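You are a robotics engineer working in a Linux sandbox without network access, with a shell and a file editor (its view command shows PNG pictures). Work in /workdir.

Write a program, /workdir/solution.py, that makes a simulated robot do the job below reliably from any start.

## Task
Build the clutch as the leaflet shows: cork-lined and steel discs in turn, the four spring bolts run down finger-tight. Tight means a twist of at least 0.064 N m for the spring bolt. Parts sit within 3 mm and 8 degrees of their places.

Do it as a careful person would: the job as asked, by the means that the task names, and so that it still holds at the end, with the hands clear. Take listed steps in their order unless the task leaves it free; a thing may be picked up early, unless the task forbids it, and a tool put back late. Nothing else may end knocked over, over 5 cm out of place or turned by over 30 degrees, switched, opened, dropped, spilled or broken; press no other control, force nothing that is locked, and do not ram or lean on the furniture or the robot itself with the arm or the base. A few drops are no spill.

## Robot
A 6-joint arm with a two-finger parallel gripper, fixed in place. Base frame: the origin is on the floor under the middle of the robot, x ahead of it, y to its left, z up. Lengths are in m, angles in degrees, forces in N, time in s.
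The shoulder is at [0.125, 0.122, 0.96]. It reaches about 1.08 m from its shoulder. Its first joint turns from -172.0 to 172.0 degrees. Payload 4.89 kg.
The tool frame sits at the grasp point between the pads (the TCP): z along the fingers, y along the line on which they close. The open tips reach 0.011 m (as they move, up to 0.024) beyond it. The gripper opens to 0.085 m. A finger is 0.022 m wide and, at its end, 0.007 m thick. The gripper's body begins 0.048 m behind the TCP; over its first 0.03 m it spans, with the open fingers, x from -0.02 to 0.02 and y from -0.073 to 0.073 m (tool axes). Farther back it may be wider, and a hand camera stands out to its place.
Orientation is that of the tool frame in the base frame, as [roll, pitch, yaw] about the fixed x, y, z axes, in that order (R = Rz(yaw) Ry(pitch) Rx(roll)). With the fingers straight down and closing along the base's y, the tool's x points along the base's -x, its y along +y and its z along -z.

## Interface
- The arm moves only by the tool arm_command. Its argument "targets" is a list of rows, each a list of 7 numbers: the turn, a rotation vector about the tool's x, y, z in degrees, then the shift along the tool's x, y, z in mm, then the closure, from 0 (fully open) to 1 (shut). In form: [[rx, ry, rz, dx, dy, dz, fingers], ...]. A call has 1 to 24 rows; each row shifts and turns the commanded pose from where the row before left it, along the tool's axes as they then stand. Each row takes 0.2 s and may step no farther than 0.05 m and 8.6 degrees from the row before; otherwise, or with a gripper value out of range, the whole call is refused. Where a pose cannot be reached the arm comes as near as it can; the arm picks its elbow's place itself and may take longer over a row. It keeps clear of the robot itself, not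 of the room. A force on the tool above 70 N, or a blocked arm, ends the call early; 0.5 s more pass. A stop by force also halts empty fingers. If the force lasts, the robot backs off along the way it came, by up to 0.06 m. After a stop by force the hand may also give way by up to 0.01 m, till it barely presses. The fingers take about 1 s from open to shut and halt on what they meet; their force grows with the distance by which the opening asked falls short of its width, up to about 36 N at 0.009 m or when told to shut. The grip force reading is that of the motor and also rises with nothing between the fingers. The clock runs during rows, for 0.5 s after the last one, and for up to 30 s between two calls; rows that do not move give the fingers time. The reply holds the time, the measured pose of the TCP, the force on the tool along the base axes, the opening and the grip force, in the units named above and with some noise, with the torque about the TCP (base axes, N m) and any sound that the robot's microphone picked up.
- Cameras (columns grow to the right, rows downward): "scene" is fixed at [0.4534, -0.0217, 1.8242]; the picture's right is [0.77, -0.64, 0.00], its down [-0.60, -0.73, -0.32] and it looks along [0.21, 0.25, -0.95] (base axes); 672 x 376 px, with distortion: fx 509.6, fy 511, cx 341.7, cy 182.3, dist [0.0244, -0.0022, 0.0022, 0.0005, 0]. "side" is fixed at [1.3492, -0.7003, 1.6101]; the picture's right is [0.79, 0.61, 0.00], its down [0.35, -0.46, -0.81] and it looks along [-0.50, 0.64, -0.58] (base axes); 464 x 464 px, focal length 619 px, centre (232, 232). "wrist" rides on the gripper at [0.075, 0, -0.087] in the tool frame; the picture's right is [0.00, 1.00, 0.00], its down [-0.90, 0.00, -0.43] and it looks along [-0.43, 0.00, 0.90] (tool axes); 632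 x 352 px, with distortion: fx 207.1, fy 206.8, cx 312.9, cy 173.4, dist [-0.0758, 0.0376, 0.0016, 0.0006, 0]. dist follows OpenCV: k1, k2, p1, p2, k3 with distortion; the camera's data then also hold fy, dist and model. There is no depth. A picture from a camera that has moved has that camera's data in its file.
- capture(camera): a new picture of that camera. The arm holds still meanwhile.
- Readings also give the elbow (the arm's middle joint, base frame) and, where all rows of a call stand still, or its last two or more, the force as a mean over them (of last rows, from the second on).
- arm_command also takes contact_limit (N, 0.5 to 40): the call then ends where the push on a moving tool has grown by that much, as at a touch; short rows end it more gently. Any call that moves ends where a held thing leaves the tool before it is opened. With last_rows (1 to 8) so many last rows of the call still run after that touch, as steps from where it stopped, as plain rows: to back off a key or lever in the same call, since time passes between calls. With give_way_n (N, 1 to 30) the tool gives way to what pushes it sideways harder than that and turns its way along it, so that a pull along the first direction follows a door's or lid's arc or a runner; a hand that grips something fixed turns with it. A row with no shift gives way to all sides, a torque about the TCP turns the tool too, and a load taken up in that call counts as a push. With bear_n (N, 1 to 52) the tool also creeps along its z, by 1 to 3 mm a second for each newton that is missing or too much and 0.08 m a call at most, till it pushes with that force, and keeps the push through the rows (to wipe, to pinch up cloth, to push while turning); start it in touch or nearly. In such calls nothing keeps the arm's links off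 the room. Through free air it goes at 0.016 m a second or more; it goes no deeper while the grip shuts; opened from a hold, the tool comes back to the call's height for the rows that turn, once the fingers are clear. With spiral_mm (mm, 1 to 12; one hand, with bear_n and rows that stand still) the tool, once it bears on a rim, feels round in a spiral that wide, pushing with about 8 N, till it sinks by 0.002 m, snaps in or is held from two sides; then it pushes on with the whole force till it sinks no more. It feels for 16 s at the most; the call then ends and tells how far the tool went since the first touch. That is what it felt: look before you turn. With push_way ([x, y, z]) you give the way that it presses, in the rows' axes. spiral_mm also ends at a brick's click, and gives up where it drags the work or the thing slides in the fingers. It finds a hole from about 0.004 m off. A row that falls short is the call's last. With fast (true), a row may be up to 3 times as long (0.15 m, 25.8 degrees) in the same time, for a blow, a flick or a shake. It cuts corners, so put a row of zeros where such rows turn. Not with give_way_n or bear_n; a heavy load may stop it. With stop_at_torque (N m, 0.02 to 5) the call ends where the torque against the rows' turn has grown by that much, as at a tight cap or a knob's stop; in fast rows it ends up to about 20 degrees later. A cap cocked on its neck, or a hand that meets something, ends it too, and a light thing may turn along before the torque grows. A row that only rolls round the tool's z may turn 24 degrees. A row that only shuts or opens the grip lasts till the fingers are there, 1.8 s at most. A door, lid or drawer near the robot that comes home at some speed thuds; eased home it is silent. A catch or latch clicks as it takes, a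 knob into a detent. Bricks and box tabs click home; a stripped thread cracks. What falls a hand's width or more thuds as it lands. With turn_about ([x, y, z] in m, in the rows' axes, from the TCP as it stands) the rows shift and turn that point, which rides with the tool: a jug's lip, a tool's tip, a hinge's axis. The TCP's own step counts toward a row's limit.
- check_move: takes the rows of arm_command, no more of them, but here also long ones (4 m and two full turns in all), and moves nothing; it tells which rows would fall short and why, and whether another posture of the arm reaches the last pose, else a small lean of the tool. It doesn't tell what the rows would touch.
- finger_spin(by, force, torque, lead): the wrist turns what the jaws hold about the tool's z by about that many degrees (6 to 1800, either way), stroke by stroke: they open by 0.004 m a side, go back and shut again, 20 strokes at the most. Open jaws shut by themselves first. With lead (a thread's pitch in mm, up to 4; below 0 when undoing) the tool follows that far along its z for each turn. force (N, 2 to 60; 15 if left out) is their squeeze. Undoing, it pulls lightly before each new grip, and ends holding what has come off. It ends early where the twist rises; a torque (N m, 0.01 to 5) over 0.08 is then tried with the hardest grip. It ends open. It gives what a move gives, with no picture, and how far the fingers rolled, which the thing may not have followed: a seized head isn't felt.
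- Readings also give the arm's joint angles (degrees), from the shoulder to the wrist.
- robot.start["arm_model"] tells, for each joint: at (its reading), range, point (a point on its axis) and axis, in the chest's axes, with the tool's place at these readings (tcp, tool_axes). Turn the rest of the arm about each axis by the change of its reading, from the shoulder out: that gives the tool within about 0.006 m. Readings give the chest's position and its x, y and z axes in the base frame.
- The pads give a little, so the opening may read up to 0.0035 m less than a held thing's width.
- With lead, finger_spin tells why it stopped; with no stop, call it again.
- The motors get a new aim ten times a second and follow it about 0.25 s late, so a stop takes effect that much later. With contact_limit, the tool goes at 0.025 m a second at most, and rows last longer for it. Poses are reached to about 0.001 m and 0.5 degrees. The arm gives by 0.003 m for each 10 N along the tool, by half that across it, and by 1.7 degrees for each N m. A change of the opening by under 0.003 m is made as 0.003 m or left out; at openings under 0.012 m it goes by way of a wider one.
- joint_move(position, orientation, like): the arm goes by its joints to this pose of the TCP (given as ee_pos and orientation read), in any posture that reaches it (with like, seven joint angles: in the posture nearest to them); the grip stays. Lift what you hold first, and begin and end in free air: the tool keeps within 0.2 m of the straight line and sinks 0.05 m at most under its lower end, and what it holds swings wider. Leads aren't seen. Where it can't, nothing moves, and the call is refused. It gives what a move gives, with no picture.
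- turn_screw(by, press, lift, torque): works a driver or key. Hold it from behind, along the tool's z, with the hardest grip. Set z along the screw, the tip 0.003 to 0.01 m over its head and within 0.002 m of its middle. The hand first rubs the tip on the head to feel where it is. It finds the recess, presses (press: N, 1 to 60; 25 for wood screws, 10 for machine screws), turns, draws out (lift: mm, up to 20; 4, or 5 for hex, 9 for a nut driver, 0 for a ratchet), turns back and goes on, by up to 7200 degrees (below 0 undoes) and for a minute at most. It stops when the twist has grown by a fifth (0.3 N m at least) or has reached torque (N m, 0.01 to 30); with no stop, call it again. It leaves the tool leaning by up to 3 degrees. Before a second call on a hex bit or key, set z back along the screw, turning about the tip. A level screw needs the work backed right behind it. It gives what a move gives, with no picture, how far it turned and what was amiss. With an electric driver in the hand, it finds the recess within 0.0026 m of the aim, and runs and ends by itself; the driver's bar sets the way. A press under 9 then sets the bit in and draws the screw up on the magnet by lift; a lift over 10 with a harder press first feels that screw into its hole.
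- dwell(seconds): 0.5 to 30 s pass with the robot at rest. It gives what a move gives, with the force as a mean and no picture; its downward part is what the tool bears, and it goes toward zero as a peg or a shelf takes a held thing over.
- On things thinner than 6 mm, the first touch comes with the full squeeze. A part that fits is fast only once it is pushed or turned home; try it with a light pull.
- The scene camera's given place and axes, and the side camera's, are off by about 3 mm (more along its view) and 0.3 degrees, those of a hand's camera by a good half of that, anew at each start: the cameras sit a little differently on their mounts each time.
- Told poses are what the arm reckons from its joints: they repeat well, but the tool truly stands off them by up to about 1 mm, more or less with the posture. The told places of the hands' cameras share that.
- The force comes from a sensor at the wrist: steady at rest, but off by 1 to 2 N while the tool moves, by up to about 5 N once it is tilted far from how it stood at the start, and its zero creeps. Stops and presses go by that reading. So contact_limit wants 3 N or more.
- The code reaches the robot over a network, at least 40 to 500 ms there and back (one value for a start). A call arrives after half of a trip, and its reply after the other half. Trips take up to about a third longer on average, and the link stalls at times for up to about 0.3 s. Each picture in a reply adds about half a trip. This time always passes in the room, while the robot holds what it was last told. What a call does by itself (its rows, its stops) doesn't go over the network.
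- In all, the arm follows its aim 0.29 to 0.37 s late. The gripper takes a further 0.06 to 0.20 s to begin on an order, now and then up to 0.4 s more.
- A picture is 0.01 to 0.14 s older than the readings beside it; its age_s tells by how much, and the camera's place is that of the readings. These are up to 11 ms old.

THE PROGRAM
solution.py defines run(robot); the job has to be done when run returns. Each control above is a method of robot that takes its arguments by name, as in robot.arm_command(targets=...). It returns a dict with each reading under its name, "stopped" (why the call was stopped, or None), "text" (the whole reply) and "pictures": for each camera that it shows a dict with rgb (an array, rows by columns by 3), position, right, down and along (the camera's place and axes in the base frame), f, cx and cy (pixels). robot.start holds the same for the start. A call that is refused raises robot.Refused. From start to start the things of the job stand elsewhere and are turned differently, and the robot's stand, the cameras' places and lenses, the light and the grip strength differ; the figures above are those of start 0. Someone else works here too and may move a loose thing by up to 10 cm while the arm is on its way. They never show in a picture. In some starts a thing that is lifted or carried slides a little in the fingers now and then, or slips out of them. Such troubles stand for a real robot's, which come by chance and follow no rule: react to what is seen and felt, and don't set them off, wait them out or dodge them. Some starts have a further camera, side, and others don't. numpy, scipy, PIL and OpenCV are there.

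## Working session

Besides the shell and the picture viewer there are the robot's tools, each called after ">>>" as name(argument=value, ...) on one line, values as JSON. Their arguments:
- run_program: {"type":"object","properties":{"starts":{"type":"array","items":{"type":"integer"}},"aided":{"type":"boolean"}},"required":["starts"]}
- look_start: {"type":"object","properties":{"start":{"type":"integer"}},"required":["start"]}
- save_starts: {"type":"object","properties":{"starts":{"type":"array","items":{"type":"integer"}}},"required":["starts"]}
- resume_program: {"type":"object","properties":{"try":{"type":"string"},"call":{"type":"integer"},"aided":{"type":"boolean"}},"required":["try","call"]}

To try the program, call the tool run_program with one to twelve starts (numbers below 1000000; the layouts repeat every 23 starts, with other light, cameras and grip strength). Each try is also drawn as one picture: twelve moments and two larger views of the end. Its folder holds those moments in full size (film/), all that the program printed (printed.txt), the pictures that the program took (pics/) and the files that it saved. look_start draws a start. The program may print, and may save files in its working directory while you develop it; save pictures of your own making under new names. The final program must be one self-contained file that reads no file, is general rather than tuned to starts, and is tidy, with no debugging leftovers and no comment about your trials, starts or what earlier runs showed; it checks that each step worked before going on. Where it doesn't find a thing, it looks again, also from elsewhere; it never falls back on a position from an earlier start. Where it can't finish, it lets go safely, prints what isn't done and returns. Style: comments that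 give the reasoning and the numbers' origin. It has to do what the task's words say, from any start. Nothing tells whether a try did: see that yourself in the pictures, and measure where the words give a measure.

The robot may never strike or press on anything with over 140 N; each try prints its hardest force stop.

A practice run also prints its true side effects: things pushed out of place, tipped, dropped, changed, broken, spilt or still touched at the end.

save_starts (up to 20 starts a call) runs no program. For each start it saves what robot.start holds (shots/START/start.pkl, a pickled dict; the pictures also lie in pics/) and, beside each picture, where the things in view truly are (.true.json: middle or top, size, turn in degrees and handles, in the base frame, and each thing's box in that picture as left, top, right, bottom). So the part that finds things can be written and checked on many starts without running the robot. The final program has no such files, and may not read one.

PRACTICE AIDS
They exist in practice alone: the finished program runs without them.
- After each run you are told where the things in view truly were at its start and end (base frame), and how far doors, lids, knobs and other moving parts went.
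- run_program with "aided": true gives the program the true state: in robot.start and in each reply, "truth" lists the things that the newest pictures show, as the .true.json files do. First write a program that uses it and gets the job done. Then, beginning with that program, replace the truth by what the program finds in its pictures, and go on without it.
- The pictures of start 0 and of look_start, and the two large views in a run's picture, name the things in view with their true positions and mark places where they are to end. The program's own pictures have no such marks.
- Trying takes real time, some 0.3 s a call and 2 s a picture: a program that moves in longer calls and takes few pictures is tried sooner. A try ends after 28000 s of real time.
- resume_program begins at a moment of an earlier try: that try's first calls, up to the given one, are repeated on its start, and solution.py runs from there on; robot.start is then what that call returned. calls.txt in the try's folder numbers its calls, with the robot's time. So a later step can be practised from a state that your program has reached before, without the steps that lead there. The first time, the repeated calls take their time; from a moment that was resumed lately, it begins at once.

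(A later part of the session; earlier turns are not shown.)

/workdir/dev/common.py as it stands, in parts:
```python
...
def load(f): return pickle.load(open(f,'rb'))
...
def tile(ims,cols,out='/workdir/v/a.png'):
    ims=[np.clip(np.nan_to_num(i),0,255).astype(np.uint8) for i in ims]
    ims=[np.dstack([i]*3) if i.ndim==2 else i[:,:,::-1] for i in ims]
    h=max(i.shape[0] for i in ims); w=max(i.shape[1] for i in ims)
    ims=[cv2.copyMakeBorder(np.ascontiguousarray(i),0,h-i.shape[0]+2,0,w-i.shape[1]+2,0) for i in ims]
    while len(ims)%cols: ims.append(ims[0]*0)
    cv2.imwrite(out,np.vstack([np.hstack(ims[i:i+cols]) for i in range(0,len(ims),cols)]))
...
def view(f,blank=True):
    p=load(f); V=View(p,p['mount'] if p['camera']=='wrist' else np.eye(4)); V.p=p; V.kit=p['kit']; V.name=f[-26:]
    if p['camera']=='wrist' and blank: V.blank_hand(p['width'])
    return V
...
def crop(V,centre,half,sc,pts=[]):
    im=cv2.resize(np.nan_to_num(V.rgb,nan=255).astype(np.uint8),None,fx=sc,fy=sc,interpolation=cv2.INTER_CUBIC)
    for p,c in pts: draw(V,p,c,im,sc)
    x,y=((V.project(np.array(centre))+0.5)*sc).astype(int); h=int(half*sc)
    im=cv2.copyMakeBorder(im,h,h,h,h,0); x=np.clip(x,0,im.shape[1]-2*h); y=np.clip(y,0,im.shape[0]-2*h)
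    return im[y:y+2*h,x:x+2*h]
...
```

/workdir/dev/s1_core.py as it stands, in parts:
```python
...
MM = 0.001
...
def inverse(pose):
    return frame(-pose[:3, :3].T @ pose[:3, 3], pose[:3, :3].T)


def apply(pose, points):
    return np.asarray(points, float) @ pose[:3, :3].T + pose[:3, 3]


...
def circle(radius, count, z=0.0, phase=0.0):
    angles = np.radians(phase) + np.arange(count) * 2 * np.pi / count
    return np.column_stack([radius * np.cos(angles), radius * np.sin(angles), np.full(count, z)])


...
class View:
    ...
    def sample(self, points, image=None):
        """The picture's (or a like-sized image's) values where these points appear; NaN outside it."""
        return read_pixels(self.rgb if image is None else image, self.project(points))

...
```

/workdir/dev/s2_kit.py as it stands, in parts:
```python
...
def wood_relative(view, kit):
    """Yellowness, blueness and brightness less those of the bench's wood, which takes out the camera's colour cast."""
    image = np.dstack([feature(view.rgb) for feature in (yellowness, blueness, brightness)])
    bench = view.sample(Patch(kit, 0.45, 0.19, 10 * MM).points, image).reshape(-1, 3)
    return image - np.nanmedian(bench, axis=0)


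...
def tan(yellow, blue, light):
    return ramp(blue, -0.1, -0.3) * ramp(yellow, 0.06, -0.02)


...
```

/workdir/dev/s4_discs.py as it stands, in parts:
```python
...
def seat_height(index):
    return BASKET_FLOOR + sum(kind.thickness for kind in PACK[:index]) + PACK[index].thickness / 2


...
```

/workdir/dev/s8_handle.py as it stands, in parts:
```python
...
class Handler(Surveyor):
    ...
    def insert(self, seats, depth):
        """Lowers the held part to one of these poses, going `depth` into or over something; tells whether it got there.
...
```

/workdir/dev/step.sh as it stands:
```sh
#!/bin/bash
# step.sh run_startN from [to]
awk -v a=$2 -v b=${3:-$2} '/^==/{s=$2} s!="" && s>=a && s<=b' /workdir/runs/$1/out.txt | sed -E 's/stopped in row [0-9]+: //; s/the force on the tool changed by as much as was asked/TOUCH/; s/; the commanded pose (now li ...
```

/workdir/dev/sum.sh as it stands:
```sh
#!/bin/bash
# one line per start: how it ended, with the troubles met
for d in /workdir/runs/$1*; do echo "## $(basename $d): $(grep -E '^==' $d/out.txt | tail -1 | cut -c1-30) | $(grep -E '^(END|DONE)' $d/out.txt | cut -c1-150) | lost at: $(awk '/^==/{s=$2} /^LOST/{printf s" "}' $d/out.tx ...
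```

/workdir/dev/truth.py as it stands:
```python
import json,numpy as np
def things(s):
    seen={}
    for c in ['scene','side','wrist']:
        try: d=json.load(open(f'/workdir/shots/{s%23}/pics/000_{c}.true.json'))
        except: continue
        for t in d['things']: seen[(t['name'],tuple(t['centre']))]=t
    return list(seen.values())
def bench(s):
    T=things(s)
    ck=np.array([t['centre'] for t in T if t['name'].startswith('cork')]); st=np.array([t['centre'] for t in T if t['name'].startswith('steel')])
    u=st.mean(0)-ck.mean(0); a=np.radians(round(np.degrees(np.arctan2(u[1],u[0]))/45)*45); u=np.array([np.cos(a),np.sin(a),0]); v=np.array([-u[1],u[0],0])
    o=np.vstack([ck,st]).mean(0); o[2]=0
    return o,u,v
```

>>> run_program(starts=[36,37,38,39,40,41,42,43,44,45,47,48], aided=true)

```text
start 36: the program ran to its end; ended at 2137 s after 766 calls; force stops 0; side effects: none; picture: runs/041_start36/film.png
truly, at the start (base frame, m): cork-lined disc middle [0.357, 0.569, 0.819], turned 45.0 degrees; steel disc middle [0.463, 0.463, 0.818], turned 135.0 degrees; cork-lined disc middle [0.378, 0.548, 0.819], turned 45.0 degrees; steel disc middle [0.484, 0.442, 0.818], turned 135.0 degrees; cork-lined disc middle [0.4, 0.527, 0.819], turned 45.0 degrees; steel disc middle [0.506, 0.421, 0.818], turned 135.0 degrees; cork-lined disc middle [0.421, 0.506, 0.819], turned 45.0 degrees; steel disc middle [0.527, 0.4, 0.818], turned -45.0 degrees; cork-lined disc middle [0.442, 0.484, 0.819], turned 45.0 degrees; push piece middle [0.928, -0.003, 0.765], turned 116.0 degrees; release bearing middle [0.51, 0.261, 0.754], turned 15.0 degrees; pressure plate middle [0.81, 0.226, 0.76], turned -101.0 degrees; clutch spring middle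 [0.571, 0.119, 0.763], turned 128.0 degrees; clutch spring middle [0.532, 0.342, 0.763], turned -160.0 degrees; clutch spring middle [0.553, 0.224, 0.763], turned -50.0 degrees; clutch spring middle [0.762, 0.03, 0.763], turned -124.0 degrees
truly, at the end (base frame, m):

start 37: the program ran to its end; ended at 2119 s after 787 calls; force stops 1, the hardest at 93 N; side effects: none; picture: runs/041_start37/film.png
truly, at the start (base frame, m): cork-lined disc middle [0.357, 0.499, 0.819], turned 45.0 degrees; steel disc middle [0.463, 0.392, 0.818], turned 135.0 degrees; cork-lined disc middle [0.378, 0.477, 0.819], turned 45.0 degrees; steel disc middle [0.484, 0.371, 0.818], turned 135.0 degrees; cork-lined disc middle [0.4, 0.456, 0.819], turned 45.0 degrees; steel disc middle [0.506, 0.35, 0.818], turned 135.0 degrees; cork-lined disc middle [0.421, 0.435, 0.819], turned 45.0 degrees; steel disc middle [0.527, 0.329, 0.818], turned -45.0 degrees; cork-lined disc middle [0.442, 0.414, 0.819], turned 45.0 degrees; push piece middle [0.751, 0.257, 0.765], turned 136.0 degrees; release bearing middle [0.769, 0.126, 0.754], turned 25.0 degrees; pressure plate middle [0.972, 0.143, 0.76], turned 153.0 degrees; clutch spring middle [0.951, -0.024, 0.763], turned -103.0 degrees; clutch spring middle [0.487, 0.198, 0.763], turned 102.0 degrees; clutch spring middle [0.929, -0.065, 0.763], turned -128.0 degrees; clutch spring middle [0.576, 0.109, 0.763], turned -131.0 degrees
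truly, at the end (base frame, m): cork-lined disc middle [0.647, 0.237, 0.786], turned 90.0 degrees; steel disc middle [0.647, 0.237, 0.804], turned 106.0 degrees; cork-lined disc middle [0.647, 0.236, 0.791], turned 90.0 degrees; steel disc middle [0.647, 0.236, 0.799], turned 105.0 degrees; cork-lined disc middle [0.647, 0.237, 0.796], turned 90.0 degrees; steel disc middle [0.647, 0.237, 0.793], turned 105.0 degrees; cork-lined disc middle [0.647, 0.236, 0.801], turned 90.0 degrees; steel disc middle [0.647, 0.236, 0.788], turned 105.0 degrees; cork-lined disc middle [0.647, 0.237, 0.806], turned 90.0 degrees; push piece middle [0.647, 0.237, 0.805], turned 137.0 degrees; release bearing middle [0.647, 0.237, 0.813], turned 10.0 degrees; pressure plate middle [0.647, 0.236, 0.818], turned -135.0 degrees; clutch spring middle [0.646, 0.209, 0.826], turned -58.0 degrees; clutch spring middle [0.674, 0.237, 0.826], turned 27.0 degrees; clutch spring middle [0.619, 0.237, 0.826], turned -169.0 degrees; clutch spring middle [0.646, 0.265, 0.826], turned -101.0 degrees

start 38: the program ran to its end; ended at 2217 s after 818 calls; force stops 0; side effects: none; picture: runs/041_start38/film.png
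truly, at the start (base frame, m): cork-lined disc middle [0.392, 0.605, 0.819], turned 45.0 degrees; steel disc middle [0.499, 0.498, 0.818], turned 135.0 degrees; cork-lined disc middle [0.414, 0.583, 0.819], turned 45.0 degrees; steel disc middle [0.52, 0.477, 0.818], turned 135.0 degrees; cork-lined disc middle [0.435, 0.562, 0.819], turned 45.0 degrees; steel disc middle [0.541, 0.456, 0.818], turned 135.0 degrees; cork-lined disc middle [0.456, 0.541, 0.819], turned 45.0 degrees; steel disc middle [0.562, 0.435, 0.818], turned -45.0 degrees; cork-lined disc middle [0.477, 0.52, 0.819], turned 45.0 degrees; push piece middle [0.679, 0.19, 0.765], turned 42.0 degrees; release bearing middle [0.801, 0.084, 0.754], turned -172.0 degrees; pressure plate middle [0.849, 0.248, 0.76], turned -49.0 degrees; clutch spring middle [0.594, 0.242, 0.763], turned -104.0 degrees; clutch spring middle [0.919, 0.173, 0.763], turned 142.0 degrees; clutch spring middle [1.021, 0.067, 0.763], turned -13.0 degrees; clutch spring middle [0.757, 0.454, 0.763], turned -20.0 degrees
truly, at the end (base frame, m): cork-lined disc middle [0.682, 0.343, 0.786], turned 90.0 degrees; steel disc middle [0.682, 0.343, 0.804], turned 105.0 degrees; cork-lined disc middle [0.683, 0.343, 0.791], turned 90.0 degrees; steel disc middle [0.682, 0.343, 0.799], turned 104.0 degrees; cork-lined disc middle [0.683, 0.342, 0.796], turned 90.0 degrees; steel disc middle [0.682, 0.343, 0.793], turned 104.0 degrees; cork-lined disc middle [0.683, 0.343, 0.801], turned 90.0 degrees; steel disc middle [0.682, 0.343, 0.788], turned 105.0 degrees; cork-lined disc middle [0.683, 0.343, 0.806], turned 90.0 degrees; push piece middle [0.682, 0.343, 0.805], turned 44.0 degrees; release bearing middle [0.682, 0.343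, 0.813], turned -172.0 degrees; pressure plate middle [0.682, 0.343, 0.818], turned -45.0 degrees; clutch spring middle [0.682, 0.371, 0.826], turned -89.0 degrees; clutch spring middle [0.682, 0.315, 0.826], turned 171.0 degrees; clutch spring middle [0.71, 0.344, 0.826], turned 135.0 degrees; clutch spring middle [0.654, 0.344, 0.826], turned -96.0 degrees

start 39: the program ran to its end; ended at 1638 s after 695 calls; force stops 0; side effects: none; picture: runs/041_start39/film.png
truly, at the start (base frame, m): cork-lined disc middle [0.357, 0.499, 0.819], turned 45.0 degrees; steel disc middle [0.463, 0.392, 0.818], turned 135.0 degrees; cork-lined disc middle [0.378, 0.477, 0.819], turned 45.0 degrees; steel disc middle [0.484, 0.371, 0.818], turned 135.0 degrees; cork-lined disc middle [0.4, 0.456, 0.819], turned 45.0 degrees; steel disc middle [0.506, 0.35, 0.818], turned 135.0 degrees; cork-lined disc middle [0.421, 0.435, 0.819], turned 45.0 degrees; steel disc middle [0.527, 0.329, 0.818], turned -45.0 degrees; cork-lined disc middle [0.442, 0.414, 0.819], turned 45.0 degrees; push piece middle [1.068, 0.096, 0.765], turned -125.0 degrees; release bearing middle [0.772, 0.308, 0.754], turned 119.0 degrees; pressure plate middle [0.845, 0.123, 0.76], turned 35.0 degrees; clutch spring middle [0.849, -0.175, 0.763], turned -102.0 degrees; clutch spring middle [0.918, -0.105, 0.763], turned -46.0 degrees; clutch spring middle [0.479, 0.223, 0.763], turned -134.0 degrees; clutch spring middle [0.993, 0.116, 0.763], turned -48.0 degrees
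truly, at the end (base frame, m):

start 40: the program ran to its end; ended at 2 s after 5 calls; force stops 0; side effects: none; picture: runs/041_start40/film.png
truly, at the start (base frame, m): cork-lined disc middle [0.322, 0.463, 0.819], turned 45.0 degrees; steel disc middle [0.428, 0.357, 0.818], turned 135.0 degrees; cork-lined disc middle [0.343, 0.442, 0.819], turned 45.0 degrees; steel disc middle [0.449, 0.336, 0.818], turned 135.0 degrees; cork-lined disc middle [0.364, 0.421, 0.819], turned 45.0 degrees; steel disc middle [0.47, 0.315, 0.818], turned 135.0 degrees; cork-lined disc middle [0.385, 0.4, 0.819], turned 45.0 degrees; steel disc middle [0.491, 0.294, 0.818], turned -45.0 degrees; cork-lined disc middle [0.407, 0.378, 0.819], turned 45.0 degrees; push piece middle [0.664, 0.331, 0.765], turned -97.0 degrees; release bearing middle [0.671, -0.083, 0.754], turned -68.0 degrees; pressure plate middle [0.785, 0.045, 0.76], turned 48.0 degrees; clutch spring middle [0.659, -0.03, 0.763], turned 92.0 degrees; clutch spring middle [0.934, 0.079, 0.763], turned -21.0 degrees; clutch spring middle [0.721, 0.131, 0.763], turned -108.0 degrees; clutch spring middle [0.497, 0.134, 0.763], turned 74.0 degrees
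truly, at the end (base frame, m): cork-lined disc middle [0.322, 0.463, 0.819], turned 45.0 degrees; steel disc middle [0.428, 0.357, 0.818], turned 135.0 degrees; cork-lined disc middle [0.343, 0.442, 0.819], turned 45.0 degrees; steel disc middle [0.449, 0.336, 0.818], turned 135.0 degrees; cork-lined disc middle [0.364, 0.421, 0.819], turned 45.0 degrees; steel disc middle [0.47, 0.315, 0.818], turned 135.0 degrees; cork-lined disc middle [0.385, 0.4, 0.819], turned 45.0 degrees; steel disc middle [0.491, 0.294, 0.818], turned -45.0 degrees; cork-lined disc middle [0.407, 0.378, 0.819], turned 45.0 degrees; push piece middle [0.664, 0.331, 0.765], turned -97.0 degrees; release bearing middle [0.671, -0.083, 0.754], turned -68.0 degrees; pressure plate middle [0.785, 0.045, 0.76], turned 48.0 degrees; clutch spring middle [0.659, -0.03, 0.763], turned 92.0 degrees; clutch spring middle [0.934, 0.079, 0.763], turned -21.0 degrees; clutch spring middle [0.721, 0.131, 0.763], turned -108.0 degrees; clutch spring middle [0.497, 0.134, 0.763], turned 74.0 degrees

start 41: the program ran to its end; ended at 2374 s after 786 calls; force stops 0; side effects: none; picture: runs/041_start41/film.png
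truly, at the start (base frame, m): cork-lined disc middle [0.357, 0.64, 0.819], turned 45.0 degrees; steel disc middle [0.463, 0.534, 0.818], turned 135.0 degrees; cork-lined disc middle [0.378, 0.619, 0.819], turned 45.0 degrees; steel disc middle [0.484, 0.513, 0.818], turned 135.0 degrees; cork-lined disc middle [0.4, 0.598, 0.819], turned 45.0 degrees; steel disc middle [0.506, 0.491, 0.818], turned 135.0 degrees; cork-lined disc middle [0.421, 0.576, 0.819], turned 45.0 degrees; steel disc middle [0.527, 0.47, 0.818], turned -45.0 degrees; cork-lined disc middle [0.442, 0.555, 0.819], turned 45.0 degrees; push piece middle [0.642, 0.259, 0.765], turned 61.0 degrees; release bearing middle [0.463, 0.398, 0.754], turned -21.0 degrees; pressure plate middle [0.821, 0.257, 0.76], turned -96.0 degrees; clutch spring middle [0.548, 0.269, 0.763], turned -165.0 degrees; clutch spring middle [0.935, 0.297, 0.763], turned 58.0 degrees; clutch spring middle [0.734, 0.093, 0.763], turned 64.0 degrees; clutch spring middle [0.605, 0.229, 0.763], turned -83.0 degrees
truly, at the end (base frame, m): cork-lined disc middle [0.647, 0.378, 0.786], turned 90.0 degrees; steel disc middle [0.647, 0.379, 0.804], turned 104.0 degrees; cork-lined disc middle [0.647, 0.378, 0.791], turned 90.0 degrees; steel disc middle [0.647, 0.379, 0.799], turned 105.0 degrees; cork-lined disc middle [0.647, 0.378, 0.796], turned 90.0 degrees; steel disc middle [0.647, 0.379, 0.793], turned 106.0 degrees; cork-lined disc middle [0.647, 0.378, 0.801], turned 90.0 degrees; steel disc middle [0.646, 0.378, 0.788], turned 103.0 degrees; cork-lined disc middle [0.647, 0.379, 0.806], turned 90.0 degrees; push piece middle [0.647, 0.379, 0.805], turned 47.0 degrees; release bearing middle [0.647, 0.379, 0.813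], turned -66.0 degrees; pressure plate middle [0.648, 0.378, 0.818], turned -45.0 degrees; clutch spring middle [0.675, 0.379, 0.826], turned 120.0 degrees; clutch spring middle [0.647, 0.406, 0.826], turned 87.0 degrees; clutch spring middle [0.619, 0.379, 0.826], turned 19.0 degrees; clutch spring middle [0.647, 0.351, 0.826], turned -68.0 degrees

start 42: the program ran to its end; ended at 578 s after 256 calls; force stops 0; side effects: none; picture: runs/041_start42/film.png
truly, at the start (base frame, m): cork-lined disc middle [0.392, 0.463, 0.819], turned 45.0 degrees; steel disc middle [0.499, 0.357, 0.818], turned 135.0 degrees; cork-lined disc middle [0.414, 0.442, 0.819], turned 45.0 degrees; steel disc middle [0.52, 0.336, 0.818], turned 135.0 degrees; cork-lined disc middle [0.435, 0.421, 0.819], turned 45.0 degrees; steel disc middle [0.541, 0.315, 0.818], turned 135.0 degrees; cork-lined disc middle [0.456, 0.4, 0.819], turned 45.0 degrees; steel disc middle [0.562, 0.294, 0.818], turned -45.0 degrees; cork-lined disc middle [0.477, 0.378, 0.819], turned 45.0 degrees; push piece middle [1.05, 0.062, 0.765], turned 96.0 degrees; release bearing middle [0.598, 0.082, 0.754], turned -101.0 degrees; pressure plate middle [0.857, 0.101, 0.76], turned -20.0 degrees; clutch spring middle [0.74, 0.307, 0.763], turned -66.0 degrees; clutch spring middle [0.48, 0.187, 0.763], turned 47.0 degrees; clutch spring middle [0.735, -0.065, 0.763], turned 12.0 degrees; clutch spring middle [0.556, 0.127, 0.763], turned -44.0 degrees
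truly, at the end (base frame, m): cork-lined disc middle [0.682, 0.201, 0.786], turned 45.0 degrees; steel disc middle [0.499, 0.357, 0.818], turned 135.0 degrees; cork-lined disc middle [0.414, 0.442, 0.819], turned 45.0 degrees; steel disc middle [0.52, 0.336, 0.818], turned 135.0 degrees; cork-lined disc middle [0.435, 0.421, 0.819], turned 45.0 degrees; steel disc middle [0.541, 0.315, 0.818], turned 135.0 degrees; cork-lined disc middle [0.456, 0.4, 0.819], turned 45.0 degrees; steel disc middle [0.683, 0.202, 0.788], turned 105.0 degrees; cork-lined disc middle [0.477, 0.378, 0.819], turned 45.0 degrees; push piece middle [1.05, 0.062, 0.765], turned 96.0 degrees; release bearing middle [0.598, 0.082, 0.754], turned -101.0 degrees; pressure plate middle [0.857, 0.101, 0.76], turned -20.0 degrees; clutch spring middle [0.74, 0.307, 0.763], turned -66.0 degrees; clutch spring middle [0.48, 0.187, 0.763], turned 47.0 degrees; clutch spring middle [0.735, -0.065, 0.763], turned 12.0 degrees; clutch spring middle [0.556, 0.127, 0.763], turned -44.0 degrees

start 43: the program ran to its end; ended at 2227 s after 885 calls; force stops 0; side effects: cl bolt2 on the floor; picture: runs/041_start43/film.png
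truly, at the start (base frame, m): cork-lined disc middle [0.392, 0.675, 0.819], turned 45.0 degrees; steel disc middle [0.499, 0.569, 0.818], turned 135.0 degrees; cork-lined disc middle [0.414, 0.654, 0.819], turned 45.0 degrees; steel disc middle [0.52, 0.548, 0.818], turned 135.0 degrees; cork-lined disc middle [0.435, 0.633, 0.819], turned 45.0 degrees; steel disc middle [0.541, 0.527, 0.818], turned 135.0 degrees; cork-lined disc middle [0.456, 0.612, 0.819], turned 45.0 degrees; steel disc middle [0.562, 0.506, 0.818], turned -45.0 degrees; cork-lined disc middle [0.477, 0.59, 0.819], turned 45.0 degrees; push piece middle [0.804, 0.468, 0.765], turned -174.0 degrees; release bearing middle [0.833, 0.385, 0.754], turned -103.0 degrees; pressure plate middle [0.885, 0.233, 0.76], turned 77.0 degrees; clutch spring middle [0.619, 0.262, 0.763], turned 158.0 degrees; clutch spring middle [0.584, 0.289, 0.763], turned 87.0 degrees; clutch spring middle [0.876, -0.008, 0.763], turned -157.0 degrees; clutch spring middle [0.555, 0.381, 0.763], turned 170.0 degrees
truly, at the end (base frame, m): cork-lined disc middle [0.682, 0.414, 0.786], turned 90.0 degrees; steel disc middle [0.682, 0.413, 0.804], turned 105.0 degrees; cork-lined disc middle [0.682, 0.414, 0.791], turned 90.0 degrees; steel disc middle [0.683, 0.413, 0.799], turned 104.0 degrees; cork-lined disc middle [0.683, 0.413, 0.796], turned 90.0 degrees; steel disc middle [0.682, 0.414, 0.793], turned 106.0 degrees; cork-lined disc middle [0.683, 0.414, 0.801], turned 90.0 degrees; steel disc middle [0.682, 0.414, 0.788], turned 103.0 degrees; cork-lined disc middle [0.682, 0.414, 0.806], turned 90.0 degrees; push piece middle [0.682, 0.413, 0.805], turned 175.0 degrees; release bearing middle [0.683, 0.413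, 0.813], turned -132.0 degrees; pressure plate middle [0.682, 0.413, 0.818], turned 135.0 degrees; clutch spring middle [0.654, 0.414, 0.826], turned 82.0 degrees; clutch spring middle [0.682, 0.442, 0.826], turned 102.0 degrees; clutch spring middle [0.71, 0.414, 0.826], turned 158.0 degrees; clutch spring middle [0.682, 0.386, 0.826], turned -175.0 degrees

start 44: the program ran to its end; ended at 839 s after 383 calls; force stops 0; side effects: none; picture: runs/041_start44/film.png
truly, at the start (base frame, m): cork-lined disc middle [0.392, 0.605, 0.819], turned 45.0 degrees; steel disc middle [0.499, 0.498, 0.818], turned 135.0 degrees; cork-lined disc middle [0.414, 0.583, 0.819], turned 45.0 degrees; steel disc middle [0.52, 0.477, 0.818], turned 135.0 degrees; cork-lined disc middle [0.435, 0.562, 0.819], turned 45.0 degrees; steel disc middle [0.541, 0.456, 0.818], turned 135.0 degrees; cork-lined disc middle [0.456, 0.541, 0.819], turned 45.0 degrees; steel disc middle [0.562, 0.435, 0.818], turned -45.0 degrees; cork-lined disc middle [0.477, 0.52, 0.819], turned 45.0 degrees; push piece middle [0.92, 0.146, 0.765], turned 82.0 degrees; release bearing middle [0.872, 0.23, 0.754], turned 15.0 degrees; pressure plate middle [1.041, 0.305, 0.76], turned 164.0 degrees; clutch spring middle [1.066, 0.123, 0.763], turned 16.0 degrees; clutch spring middle [0.546, 0.289, 0.763], turned -23.0 degrees; clutch spring middle [0.96, 0.037, 0.763], turned 18.0 degrees; clutch spring middle [0.719, 0.184, 0.763], turned -8.0 degrees
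truly, at the end (base frame, m):

start 45: the program ran to its end; ended at 2466 s after 894 calls; force stops 0; side effects: none; picture: runs/041_start45/film.png
truly, at the start (base frame, m): cork-lined disc middle [0.392, 0.534, 0.819], turned 45.0 degrees; steel disc middle [0.499, 0.428, 0.818], turned 135.0 degrees; cork-lined disc middle [0.414, 0.513, 0.819], turned 45.0 degrees; steel disc middle [0.52, 0.406, 0.818], turned 135.0 degrees; cork-lined disc middle [0.435, 0.491, 0.819], turned 45.0 degrees; steel disc middle [0.541, 0.385, 0.818], turned 135.0 degrees; cork-lined disc middle [0.456, 0.47, 0.819], turned 45.0 degrees; steel disc middle [0.562, 0.364, 0.818], turned -45.0 degrees; cork-lined disc middle [0.477, 0.449, 0.819], turned 45.0 degrees; push piece middle [1.015, 0.126, 0.765], turned -40.0 degrees; release bearing middle [0.963, 0.008, 0.754], turned -126.0 degrees; pressure plate middle [0.813, 0.083, 0.76], turned -87.0 degrees; clutch spring middle [0.586, 0.155, 0.763], turned 151.0 degrees; clutch spring middle [0.546, 0.216, 0.763], turned 118.0 degrees; clutch spring middle [1.045, 0.038, 0.763], turned 62.0 degrees; clutch spring middle [0.66, 0.139, 0.763], turned 111.0 degrees
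truly, at the end (base frame, m):

start 47: the program ran to its end; ended at 2147 s after 768 calls; force stops 0; side effects: none; picture: runs/041_start47/film.png
truly, at the start (base frame, m): cork-lined disc middle [0.428, 0.499, 0.819], turned 45.0 degrees; steel disc middle [0.534, 0.392, 0.818], turned 135.0 degrees; cork-lined disc middle [0.449, 0.477, 0.819], turned 45.0 degrees; steel disc middle [0.555, 0.371, 0.818], turned 135.0 degrees; cork-lined disc middle [0.47, 0.456, 0.819], turned 45.0 degrees; steel disc middle [0.576, 0.35, 0.818], turned 135.0 degrees; cork-lined disc middle [0.491, 0.435, 0.819], turned 45.0 degrees; steel disc middle [0.597, 0.329, 0.818], turned -45.0 degrees; cork-lined disc middle [0.513, 0.414, 0.819], turned 45.0 degrees; push piece middle [0.928, -0.133, 0.765], turned -14.0 degrees; release bearing middle [0.878, 0.191, 0.754], turned 70.0 degrees; pressure plate middle [0.928, 0.101, 0.76], turned -37.0 degrees; clutch spring middle [0.629, 0.11, 0.763], turned 142.0 degrees; clutch spring middle [1.067, 0.113, 0.763], turned -43.0 degrees; clutch spring middle [0.701, 0.1, 0.763], turned -44.0 degrees; clutch spring middle [0.748, -0.019, 0.763], turned 109.0 degrees
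truly, at the end (base frame, m): cork-lined disc middle [0.718, 0.237, 0.786], turned 45.0 degrees; steel disc middle [0.718, 0.236, 0.804], turned 105.0 degrees; cork-lined disc middle [0.718, 0.237, 0.791], turned 45.0 degrees; steel disc middle [0.718, 0.237, 0.799], turned 105.0 degrees; cork-lined disc middle [0.717, 0.237, 0.796], turned 45.0 degrees; steel disc middle [0.717, 0.237, 0.793], turned 105.0 degrees; cork-lined disc middle [0.718, 0.237, 0.801], turned 45.0 degrees; steel disc middle [0.718, 0.237, 0.788], turned 107.0 degrees; cork-lined disc middle [0.718, 0.237, 0.806], turned 45.0 degrees; push piece middle [0.717, 0.237, 0.805], turned 21.0 degrees; release bearing middle [0.718, 0.237, 0.813], turned 55.0 degrees; pressure plate middle [0.718, 0.237, 0.818], turned -45.0 degrees; clutch spring middle [0.717, 0.265, 0.826], turned 172.0 degrees; clutch spring middle [0.69, 0.237, 0.826], turned -42.0 degrees; clutch spring middle [0.718, 0.209, 0.826], turned -14.0 degrees; clutch spring middle [0.746, 0.238, 0.826], turned 64.0 degrees

start 48: the program ran to its end; ended at 2328 s after 777 calls; force stops 0; side effects: none; picture: runs/041_start48/film.png
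truly, at the start (base frame, m): cork-lined disc middle [0.817, -0.11, 0.819], turned -45.0 degrees; steel disc middle [0.711, -0.216, 0.818], turned 45.0 degrees; cork-lined disc middle [0.795, -0.131, 0.819], turned -45.0 degrees; steel disc middle [0.689, -0.237, 0.818], turned 45.0 degrees; cork-lined disc middle [0.774, -0.152, 0.819], turned -45.0 degrees; steel disc middle [0.668, -0.258, 0.818], turned 45.0 degrees; cork-lined disc middle [0.753, -0.173, 0.819], turned -45.0 degrees; steel disc middle [0.647, -0.279, 0.818], turned -135.0 degrees; cork-lined disc middle [0.732, -0.194, 0.819], turned -45.0 degrees; push piece middle [0.48, -0.745, 0.765], turned -115.0 degrees; release bearing middle [0.449, -0.311, 0.754], turned -101.0 degrees; pressure plate middle [0.394, -0.549, 0.76], turned 23.0 degrees; clutch spring middle [0.277, -0.459, 0.763], turned -169.0 degrees; clutch spring middle [0.381, -0.751, 0.763], turned -118.0 degrees; clutch spring middle [0.386, -0.347, 0.763], turned 95.0 degrees; clutch spring middle [0.142, -0.563, 0.763], turned -161.0 degrees
truly, at the end (base frame, m): cork-lined disc middle [0.555, -0.4, 0.786], turned 90.0 degrees; steel disc middle [0.555, -0.399, 0.804], turned 44.0 degrees; cork-lined disc middle [0.555, -0.4, 0.791], turned 90.0 degrees; steel disc middle [0.556, -0.399, 0.799], turned 45.0 degrees; cork-lined disc middle [0.555, -0.4, 0.796], turned 0.0 degrees; steel disc middle [0.555, -0.4, 0.793], turned 43.0 degrees; cork-lined disc middle [0.555, -0.4, 0.801], turned 0.0 degrees; steel disc middle [0.555, -0.399, 0.788], turned 13.0 degrees; cork-lined disc middle [0.555, -0.399, 0.806], turned 0.0 degrees; push piece middle [0.555, -0.4, 0.805], turned -65.0 degrees; release bearing middle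 [0.555, -0.4, 0.813], turned -68.0 degrees; pressure plate middle [0.555, -0.4, 0.818], turned 45.0 degrees; clutch spring middle [0.555, -0.428, 0.826], turned -64.0 degrees; clutch spring middle [0.527, -0.4, 0.826], turned -88.0 degrees; clutch spring middle [0.555, -0.372, 0.826], turned -175.0 degrees; clutch spring middle [0.583, -0.4, 0.826], turned -101.0 degrees
```

```bash
cd /workdir/dev; ./sum.sh 041
```

```text
## 041_start36: == 19 spring bolt 4 140 1804 9 | DONE 2137 100 | lost at:  press 3 shuffle 2 spiral 0
## 041_start37: == 19 spring bolt 4 143 1817 9 | DONE 2119 98 | lost at: 7  press 3 shuffle 1 spiral 1
## 041_start38: == 19 spring bolt 4 148 1907 9 | DONE 2216 102 | lost at:  press 1 shuffle 4 spiral 3
## 041_start39: == 16 spring bolt 1 139 1322 1 | END TypeError("'NoneType' object is not iterable") Traceback (most recent call last): | lost at:  press 2 shuffle 13 spiral 2
## 041_start40:  | END Balked('the arm finds no way to a pose that it needs')  | lost at:  press 0 shuffle 0 spiral 0
## 041_start41: == 19 spring bolt 4 142 2022 9 | DONE 2374 102 | lost at:  press 3 shuffle 0 spiral 1
## 041_start42: == 1 disc 2 of the pack (steel | END GiveUp('a steel disc has gone astray and is not to be found')  | lost at:  press 6 shuffle 5 spiral 0
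## 041_start43: == 19 spring bolt 4 174 2130 1 | END GiveUp('no spring bolt is to be found')  | lost at: 11  press 7 shuffle 0 spiral 7
## 041_start44: == 11 the pressure plate 69 68 | END GiveUp('the pressure plate will not go into its place')  | lost at:  press 3 shuffle 0 spiral 1
## 041_start45: == 19 spring bolt 4 164 2140 1 | DONE 2466 132 | lost at: 1  press 12 shuffle 2 spiral 2
## 041_start47: == 19 spring bolt 4 136 1795 9 | DONE 2147 101 | lost at:  press 3 shuffle 0 spiral 3
## 041_start48: == 19 spring bolt 4 142 2015 9 | DONE 2327 102 | lost at:  press 4 shuffle 0 spiral 2
```

```bash
cd /workdir/dev; tail -8 ../runs/041_start39/out.txt | cut -c1-170; cat ../runs/041_start40/out.txt | cut -c1-200 | head -5; grep -h "passed its limit" ../runs/041_start37/calls.log | cut -c1-60 | head -2; sed -n 108,167p s4_discs.py
```

```text
    ~~~~~~~~~^^^^^^^^^^^^^^^^^^^^^^^^^^^^
  File "solution.py", line 302, in glide
    stopped = self.send(poses, **options)
  File "solution.py", line 288, in send
    for pose in poses:
                ^^^^^
TypeError: 'NoneType' object is not iterable

BALKED True None [  5.3 -18.7 109.3  90.6  90.    5.2]
END Balked('the arm finds no way to a pose that it needs') 
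495.1 s7 arm_command {} rows 6 | time: 495.1; ee_pos: [0.491
            alike = np.abs(poses[:, :3, 2] @ guess[:3, 2]) > 0.95
            scores[alike & (np.linalg.norm((poses - guess)[:, :3, 3], axis=1) < 25 * MM)] = -1
        return found


TABS, TEETH = np.arange(0, 360, 45), np.arange(0, 360, 30)
CORK = DiscKind("cork-lined disc", 3 * MM, 45 * MM, 64 * MM, tan, 45, 22.5, weights=(1, 1, 0.35), outline=[
    arcs(57.4 * MM, TABS + 22.5, 16.9, 4), arcs(47 * MM, TABS + 22.5, 16.9, 4, -1),  # the lining's own edges
    arcs(64 * MM, TABS, 0, 1), flanks(61.5 * MM, TABS, 7 * MM)])
STEEL = DiscKind("steel disc", 2 * MM, 41 * MM, DISC_RADIUS, grey, 30, 0, weights=(0, 1, 1), outline=[
    arcs(DISC_RADIUS, TEETH, 12, 5), arcs(41 * MM, TEETH, 0, 1, -1), arcs(45 * MM, TEETH + 15, 0, 1, -1),
    flanks(43 * MM, TEETH + 15, 5 * MM, -1)])
PACK = [CORK, STEEL] * 4 + [CORK]  # from the floor up, as the leaflet shows


def seat_height(index):
    return BASKET_FLOOR + sum(kind.thickness for kind in PACK[:index]) + PACK[index].thickness / 2


def tilt_of(pose):
    return np.degrees(np.arccos(min(abs(pose[2, 2]), 1)))


def disc_in_basket(views, kit, index):
    """The pose of this disc of the pack in the kit's frame, None if it is not there, and whether that is its seat.

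    A disc that is not on its seat is wedged aslant on the hub, which takes about 10 degrees, or lies on top.
    """
    kind, seat, images = PACK[index], seat_height(index), []
    for view in views:
        # Steel is lighter than the wall's shaded face; the wall's own rim has its light side outward.
        image = kind.features(view) if kind is CORK else brightness(view.rgb)
        if kind is STEEL:
            image[view.cover([apply(kit, np.vstack([circle(SPLINE_RADIUS + MM, 24, z) for z in (HUB_TOP, seat)]))])] = np.nan
        images.append(image)

    def unlikely(poses):
        """By how much the disc would cut into the discs below or into the wall, or hang in the air."""
        rim = inverse(kit) @ poses @ np.column_stack([circle(DISC_RADIUS, 24), np.ones(24)]).T
        into_wall = np.minimum(np.hypot(rim[:, 0], rim[:, 1]) - WALL_RADIUS - 0.5 * MM, BASKET_TOP - rim[:, 2])
        cutting = np.maximum(seat - 0.5 * MM - rim[:, 2], into_wall).max(axis=1)
        lowest, highest = rim[:, 2].min(axis=1), rim[:, 2].max(axis=1)
        hanging = np.maximum(HUB_TOP - 1 * MM - highest, np.minimum(lowest - seat - 3 * MM, HUB_TOP - 1 * MM - (lowest + highest) / 2) / 3)
        return 0.04 * np.maximum(np.maximum(cutting, hanging), 0) / MM

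    home = kind.fit(views, kit @ shift(z=seat), (0.7 * MM, 0.7 * MM, 0, 0, 0, 1), images, count=60, rounds=6)
    guesses = [((seat + HUB_TOP) / 2 + 3 * MM, (MM, MM, 6 * MM, 9, 9, 2)), (BASKET_TOP + 2 * MM, (5 * MM, 5 * MM, 3 * MM, 4, 4, 12))]
    fits = [kind.fit(views, kit @ shift(z=height), spread, images, unlikely, count=300) for height, spread in guesses]
    pose, value = max(fits, key=lambda fit: fit[1])
    cork = tan(*np.moveaxis(wood_relative(views[0], kit), -1, 0))

    def right_colour(pose):
        """Cork shows as about 0.6 and steel as 0, which tells this disc from the one under it."""
        lining = np.nanmean(views[0].sample(apply(pose, circle(53.5 * MM, 72, MM)), cork))
        if DEBUG: DEBUG('  ring', np.round([home[1], *[f[1] for f in fits], lining], 2))
        return lining > 0.25 if kind is CORK else lining < 0.15

    if home[1] > max(0.85 * value, 0.05) and sideways(home[0], kit) < 2.5 * MM and right_colour(kit @ shift(z=seat)):
        return inverse(kit) @ home[0], True
    return (inverse(kit) @ pose if value > (0.17 if kind is CORK else 0.1) and right_colour(pose) else None), False
```

```bash
cd /workdir/dev; ./step.sh 041_start42 1 1 80 | head -24; for i in 0 2 4 6 8; do ./step.sh 041_start39 $i $i 80| grep -c shuffle; done; ./step.sh 041_start44 11 11 110 | head -8
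```

```text
== 1 disc 2 of the pack (steel disc) 31 197 35
rack 4 0.3 [-0.1 2.7 2.1 0.2 -0.8 -0.8]
take True -1.0 0.002 [ 0.1 0.3 -0.1]
dip 150 0.5
 ring [0.01 0.2 0.17 0. ]
 ring [0.05 0.21 0.2 0. ]
see False [-0.6 -0.1 50.9] 11 -21
 T [-0.5 1. 50.7] 12 149
press -21 0.0
 ring [0.09 0.14 0.13 0. ]
 ring [0.05 0.09 0.11 0. ]
see False [ 8.5 2. 64.1] 6 56
 T [ 0.2 1.7 38.7] 0 149
shuffle 3.8 None -2.8 [-0.3 -1. 0.4]
 ring [0.08 0.15 0.13 0. ]
 ring [0.05 0.07 0.12 0. ]
see False [ 8.9 1.6 75. ] 7 -167
 T [ 0.2 1.7 38.7] 0 149
shuffle 10.2 None -1.8 [-0.5 -0.5 0.2]
 ring [0.1 0.14 0.13 0. ]
 ring [0.06 0.08 0.13 0. ]
see False [ 8.6 1.1 71.5] 9 163
 T [ 0.2 1.7 38.7] 0 149
press 163 -0.7
9
0
4
0
0
== 11 the pressure plate 69 683 61
inspect pressure plate [0.62 0.51] [282.2 226.2 10. ] 1.0
inspect pressure plate [0.62 0.52] [282.1 225.8 10. ] 1.0
inspect pressure plate [0.62 0.52] [282.4 225.8 10. ] 1.0
inspect pressure plate [0.63 0.53] [282.3 226. 10. ] 1.0
inspect pressure plate [0.62 0.52] [282.2 225.9 10. ] 1.0
inspect pressure plate [0.63 0.53] [282.6 225.9 10. ] 1.0
inspect pressure plate [0.62 0.52] [282. 226. 10.] 1.0
```

```bash
cd /workdir/dev; cat > seeds.py <<'E'
from common import *
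def groups(pattern,steps):
    out=[]
    for d in sorted(glob.glob('/workdir/runs/'+pattern)):
        for n in steps:
            last=None
            for f in sorted(glob.glob(f'{d}/c*_s{n}.pkl')):
                p=load(f)
                if 'see_basket' not in p['who']: continue
                V=view(f); top=abs(V.position[2]-V.kit[2,3]-.218)<.004 and np.linalg.norm((V.position-V.kit[:3,3])[:2])<.02
                if top or last is None: last=dict(run=os.path.basename(d),n=n,views=[],T=None); out.append(last)
                last['views'].append(f)
                T=[(apply(inverse(V.kit),t['centre'])*1000,t['tilt']) for t in p['truth'] if 'disc' in t['name'] and np.hypot(*apply(inverse(V.kit),t['centre'])[:2])<.06]
                if T: last['T']=max(T,key=lambda t:t[0][2])
    return out
if __name__=='__main__':
    G=groups('0[34][1358]_start*',range(9)); pickle.dump(G,open('/tmp/G.pkl','wb'))
    import collections
    def lab(g):
        if g['T'] is None: return None
        z=g['T'][0][2]-seat_height(g['n'])*1000
        return 'seated' if abs(z)<1.3 and g['T'][1]<3 else 'absent' if z<0 else 'up'
    for g in G: g['lab']=lab(g)
    pickle.dump(G,open('/tmp/G.pkl','wb'))
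    print(collections.Counter((g['n']%2,g['lab']) for g in G))
    ims=[]
    for run,n,k in (('041_start42',1,0),('041_start42',1,1),('038_start29',3,0),('041_start39',0,1)):
        g=[g for g in G if g['run']==run and g['n']==n][k]; print(g['T'])
        for f in g['views']:
            V=view(f); ims.append(crop(V,apply(V.kit,(0,0,.05)),95,1.7))
    tile(ims,4)
E
python3 seeds.py
```

```text
Counter({(0, None): 83, (1, None): 79, (1, 'seated'): 56, (0, 'seated'): 53, (0, 'up'): 40, (1, 'absent'): 20, (1, 'up'): 16, (0, 'absent'): 1})
(array([ 0.2112,  1.7495, 38.6758]), 0)Traceback (most recent call last):
  File "/workdir/dev/seeds.py", line 28, in <module>
    g=[g for g in G if g['run']==run and g['n']==n][k]; print(g['T'])
      ~~~~~~~~~~~~~~~~~~~~~~~~~~~~~~~~~~~~~~~~~~~~~^^^
IndexError: list index out of range
```

View /workdir/v/a.png

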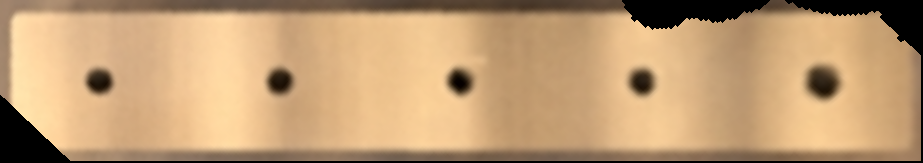

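```bash
cd /workdir/dev; sed -i 's/top=abs(V.position\[2\]-V.kit\[2,3\]-.218)<.004 and np.linalg.norm((V.position-V.kit\[:3,3\])\[:2\])<.02/top=np.linalg.norm((V.position-V.kit[:3,3])[:2])<.03/' seeds.py; python3 seeds.py; python3 - <<'E'
import sys; sys.path.insert(0,'/workdir/dev')
from common import *
for r in ('041_start42','041_start39','041_start36'):
    f=[f for f in sorted(glob.glob(f'/workdir/runs/{r}/c*_s1.pkl')) if 'see_basket' in load(f)['who']][0]; V=view(f); print(r,apply(inverse(V.kit),V.position),V.focal,V.rgb.shape)
E
```

```text
Counter({(0, None): 87, (1, None): 79, (1, 'seated'): 63, (0, 'up'): 54, (0, 'seated'): 53, (1, 'absent'): 20, (1, 'up'): 17, (0, 'absent'): 1})
(array([-0.5025,  1.0489, 50.6758]), 12)
(array([ 0.2112,  1.7495, 38.6758]), 0)
(array([ 0.401 ,  0.2503, 41.0255]), 0)
(array([ 6.0749, -0.7729, 62.484 ]), 1)
041_start42 [-0.      0.0012  0.2255] [207.1 206.8] (352, 632, 3)
041_start39 [ 0.0004 -0.0008  0.2268] [207.1 206.8] (352, 632, 3)
041_start36 [-0.0009 -0.0006  0.2195] [207.1 206.8] (352, 632, 3)
```

View /workdir/v/a.png

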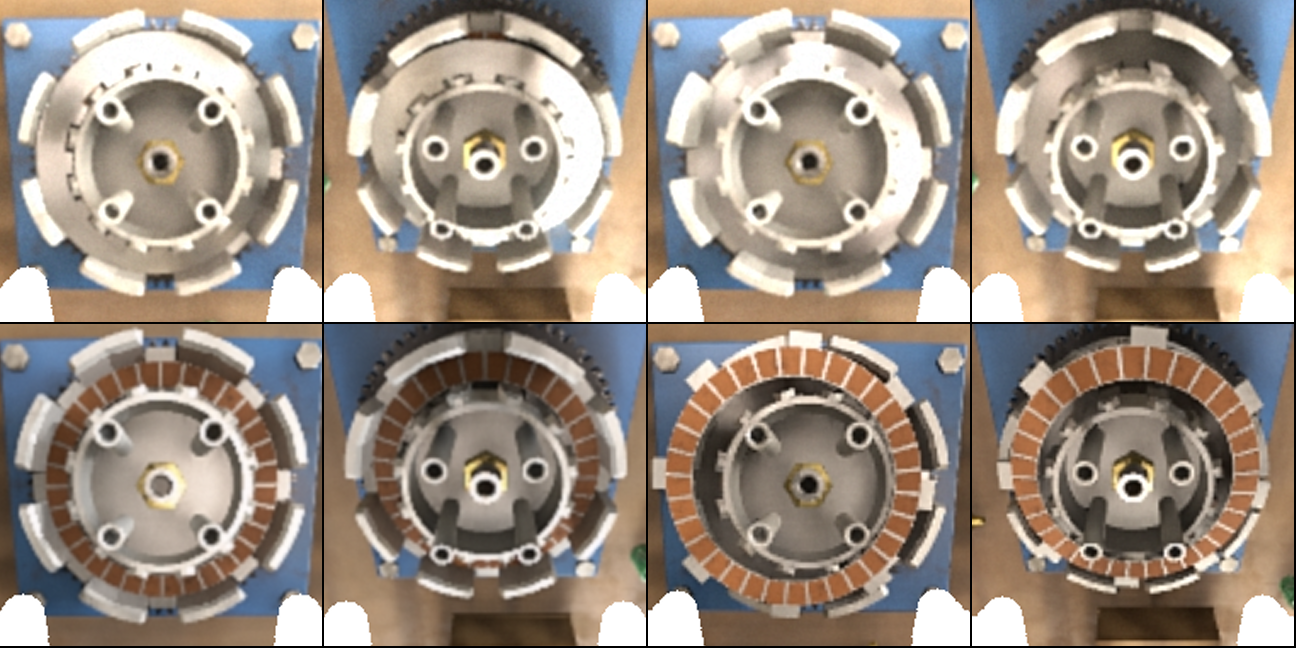

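```bash
cd /workdir/dev; cat > t_x.py <<'E'
from common import *
G=load('/tmp/G.pkl'); import collections; R=collections.defaultdict(list)
for g in G:
    if g['lab'] is None: continue
    V=view(g['views'][0]); cork=tan(*np.moveaxis(wood_relative(V,V.kit),-1,0))
    R[g['n']%2,g['lab']].append(np.nanmean(V.sample(apply(V.kit,circle(53.5*MM,72,seat_height(g['n'])+MM)),cork)))
for k,v in R.items(): print(k,np.percentile(v,[0,10,50,90,100]).round(2))
print([(g['n'],g['T'][1]) for g in G if g['lab']=='up' and g['T'][1]>3])
E
python3 t_x.py; ./step.sh 041_start39 0 0 70 | grep -v "ring" | paste - - - | head -13;  ./step.sh 041_start38 0 8 70 | grep -v "ring" | grep -B3 -A2 shuffle | head -24 | paste - - -
```

```text
(0, 'up') [0.16 0.19 0.32 0.46 0.6 ]
(1, 'seated') [0. 0. 0. 0. 0.]
(0, 'seated') [0.49 0.52 0.6  0.65 0.7 ]
(1, 'absent') [0.51 0.51 0.58 0.65 0.66]
(1, 'up') [0.   0.   0.   0.08 0.14]
(0, 'absent') [0. 0. 0. 0. 0.]
[(0, 20), (0, 20), (0, 20), (1, 11), (0, 20), (0, 20), (1, 11), (2, 16), (0, 20), (1, 12), (0, 20), (0, 20), (0, 20), (3, 12), (0, 20), (2, 16), (0, 20), (1, 12), (5, 12), (0, 20), (0, 19), (0, 20), (0, 20), (1, 11), (0, 20), (1, 11), (2, 15), (4, 4), (0, 20), (0, 20), (0, 17), (0, 20), (1, 11), (1, 12), (0, 20), (1, 11), (2, 20), (0, 20), (1, 11), (0, 20), (8, 4), (0, 20), (1, 12), (2, 16), (0, 20), (1, 12), (1, 11), (2, 16)]
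== 0 disc 1 of the pack (cork-lined disc) 25 84 32	rack -4 0.33 [-2. -5.2 3.4 0.1 -0. -0.3]	take True -1.0 0.0032 [-0.2 0.2 -0.1]
dip 158 0.9	see False [ 6.8 -1. 63.5] 1 33	 T [ 6.1 -0.8 62.5] 1 131
shuffle -4.4 None -0.5 [-1.2 -0.4 3.7]	see False [ 6.9 -1.1 63.7] 1 26	 T [ 6.1 -0.8 62.5] 1 131
shuffle -4.4 None -1.0 [0. 2.2 4. ]	see False [ 6.7 -1. 63.7] 1 32	 T [ 6.1 -0.8 62.5] 1 131
shuffle -4.4 None -1.1 [-0.7 2.5 3.6]	see False [ 7.1 -1. 63.9] 1 34	 T [ 6.8 -1.5 62.5] 1 131
shuffle -4.3 None -1.2 [-1.5 -0.4 3.3]	see False [ 7.2 -0.9 63.8] 1 13	 T [ 6.8 -1.5 62.5] 1 131
shuffle -4.3 None -1.2 [-0.5 2.3 3.8]	see False [ 5.9 -1.2 63.7] 1 31	 T [ 5.4 -1.5 62.5] 1 133
shuffle -2.2 None -1.1 [-0.5 2.3 3.9]	see False [ 6.6 -1.1 63.8] 1 26	 T [ 6.1 -0.8 62.5] 1 131
shuffle -4.1 None -1.3 [-0.3 3. 4.4]	see False [ 7.1 -0.9 63.5] 1 23	 T [ 6.8 -1.5 62.5] 1 131
shuffle -4.2 None -0.9 [0.4 1.8 4. ]	see False [ 5.7 -1.1 63.5] 1 31	 T [ 5.4 -1.5 62.5] 1 132
shuffle -2.8 None -0.4 [-1. -0.4 2.9]	take False -0.66 0.0179 [0.3 0.4 4.8]	dip -90 -0.9
see False [-0.2 -0.7 57.5] 17 70	 T [-1. -0.8 56.5] 17 136	press 70 1.7
see True [ 0.7 -0.5 36. ] 0 -180		
take True -1.0 0.0021 [-0.7 0.2 0.4]	dip 150 9.7	see False [-8.1 1.5 72.3] 6 -22
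shuffle -4.3 None 3.4 [-0.1 -0.2 -0.4]	see False [-5.5 3. 62.3] 4 168	shuffle 0.2 None -1.8 [-0.1 -0.4 0.2]
see True [-0.3 0.3 38.5] 0 -180	 T [ 0.5 -1.2 37.3] 0 150	--
dip 158 0.4	see False [-11.7 4.6 63.7] 1 -171	 T [-11.5 3.8 63.3] 0 135
shuffle -0.3 None -0.3 [-0.3 -0.5 3.6]	see False [-11.8 4.4 63.6] 1 161	 T [-11.5 3.8 63.3] 0 135
shuffle -0.2 None -2.1 [-0.3 -0.4 0.4]	see True [-0.1 0.3 41. ] 0 -180	== 3 disc 4 of the pack (steel disc) 43 346 48
```

```bash
cd /workdir/dev; sed -n 22,75p s4_discs.py
```

```text
class DiscKind:
    def __init__(self, name, thickness, inner, reach, colour, period, plain, outline, weights):
        self.colour, self.weights = colour, np.float32(weights)
        self.name, self.thickness, self.inner, self.reach, self.period = name, thickness, inner, reach, period
        self.plain = np.arange(plain, 360, period)  # directions in which the rim suits the fingers
        self.outline = np.vstack(outline)

    def features(self, view):
        """Cork stands out by its colour, steel mostly by its brightness."""
        return np.dstack([feature(view.rgb) for feature in (yellowness, blueness, brightness)]) * self.weights

    def middle(self, pose):
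        return pose[:3, 3]

    def solids(self, pose):
        return [Solid(pose @ shift(z=-self.thickness / 2), self.reach, self.reach, self.thickness, self.reach, self.inner)]

    def spheres(self):
        middle, half = (self.reach + self.inner) / 2, (self.reach - self.inner) / 2
        return np.vstack([np.column_stack([circle(middle + side * (half - 3 * MM), 48), np.full(48, 3 * MM)]) for side in (-1, 1)])

    def evidence(self, poses, views, images, floor=0.0):
        """For each pose, how much of the outline is marked by an edge: 0 by chance, 0.15 to 0.4 on a disc.

        In an image with one channel, only edges count on whose inner side the values are higher. What lies under
        the height `floor` is taken to be hidden.
        """
        across, axis = poses[:, :3, :2].transpose(0, 2, 1), poses[:, None, :3, 2]
        points, normals = poses[:, None, :3, 3] + self.outline[:, :2] @ across, self.outline[:, 2:] @ across
        tangents, total = np.cross(axis, normals) * MM, 0
        for view, image in zip(views, images):
            sight = points - view.position
            face = -np.sign((sight * axis).sum(-1))  # the lining shows on the near face
            if self is STEEL:  # bare steel shows best where it stands against what is behind it
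                face = face * np.sign((sight * normals).sum(-1))
            edge = points + axis * face[..., None] * self.thickness / 2
            pixels = view.project(edge)
            along = view.project(edge + tangents) - pixels
            step = along[..., ::-1] * (1, -1) / (np.linalg.norm(along, axis=-1, keepdims=True) + 1e-9)
            step *= np.sign(((view.project(edge + normals * MM) - pixels) * step).sum(-1, keepdims=True))
            rise = read_pixels(image, pixels - step) - read_pixels(image, pixels + step)
            contrast = np.linalg.norm(rise, axis=-1) if image.ndim == 3 else np.maximum(rise, 0)
            total = total + np.nan_to_num(contrast / (contrast + 0.12) - (0.3 if image.ndim == 3 else 0.15))
        shown = points[..., 2] > floor
        return (total * shown).sum(axis=1) / np.maximum(shown.sum(axis=1), 1) / len(views)

    def fit(self, views, guess, spread, images=None, penalty=None, floor=0.0, **effort):
        """The best pose near the guess, `spread` being the doubt in m and degrees along the guess's own axes."""
        images = images or [self.features(view) for view in views]

        def score(rows):
            poses = guess @ nudges(rows)
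            return self.evidence(poses, views, images, floor) - (0 if penalty is None else penalty(poses))
```

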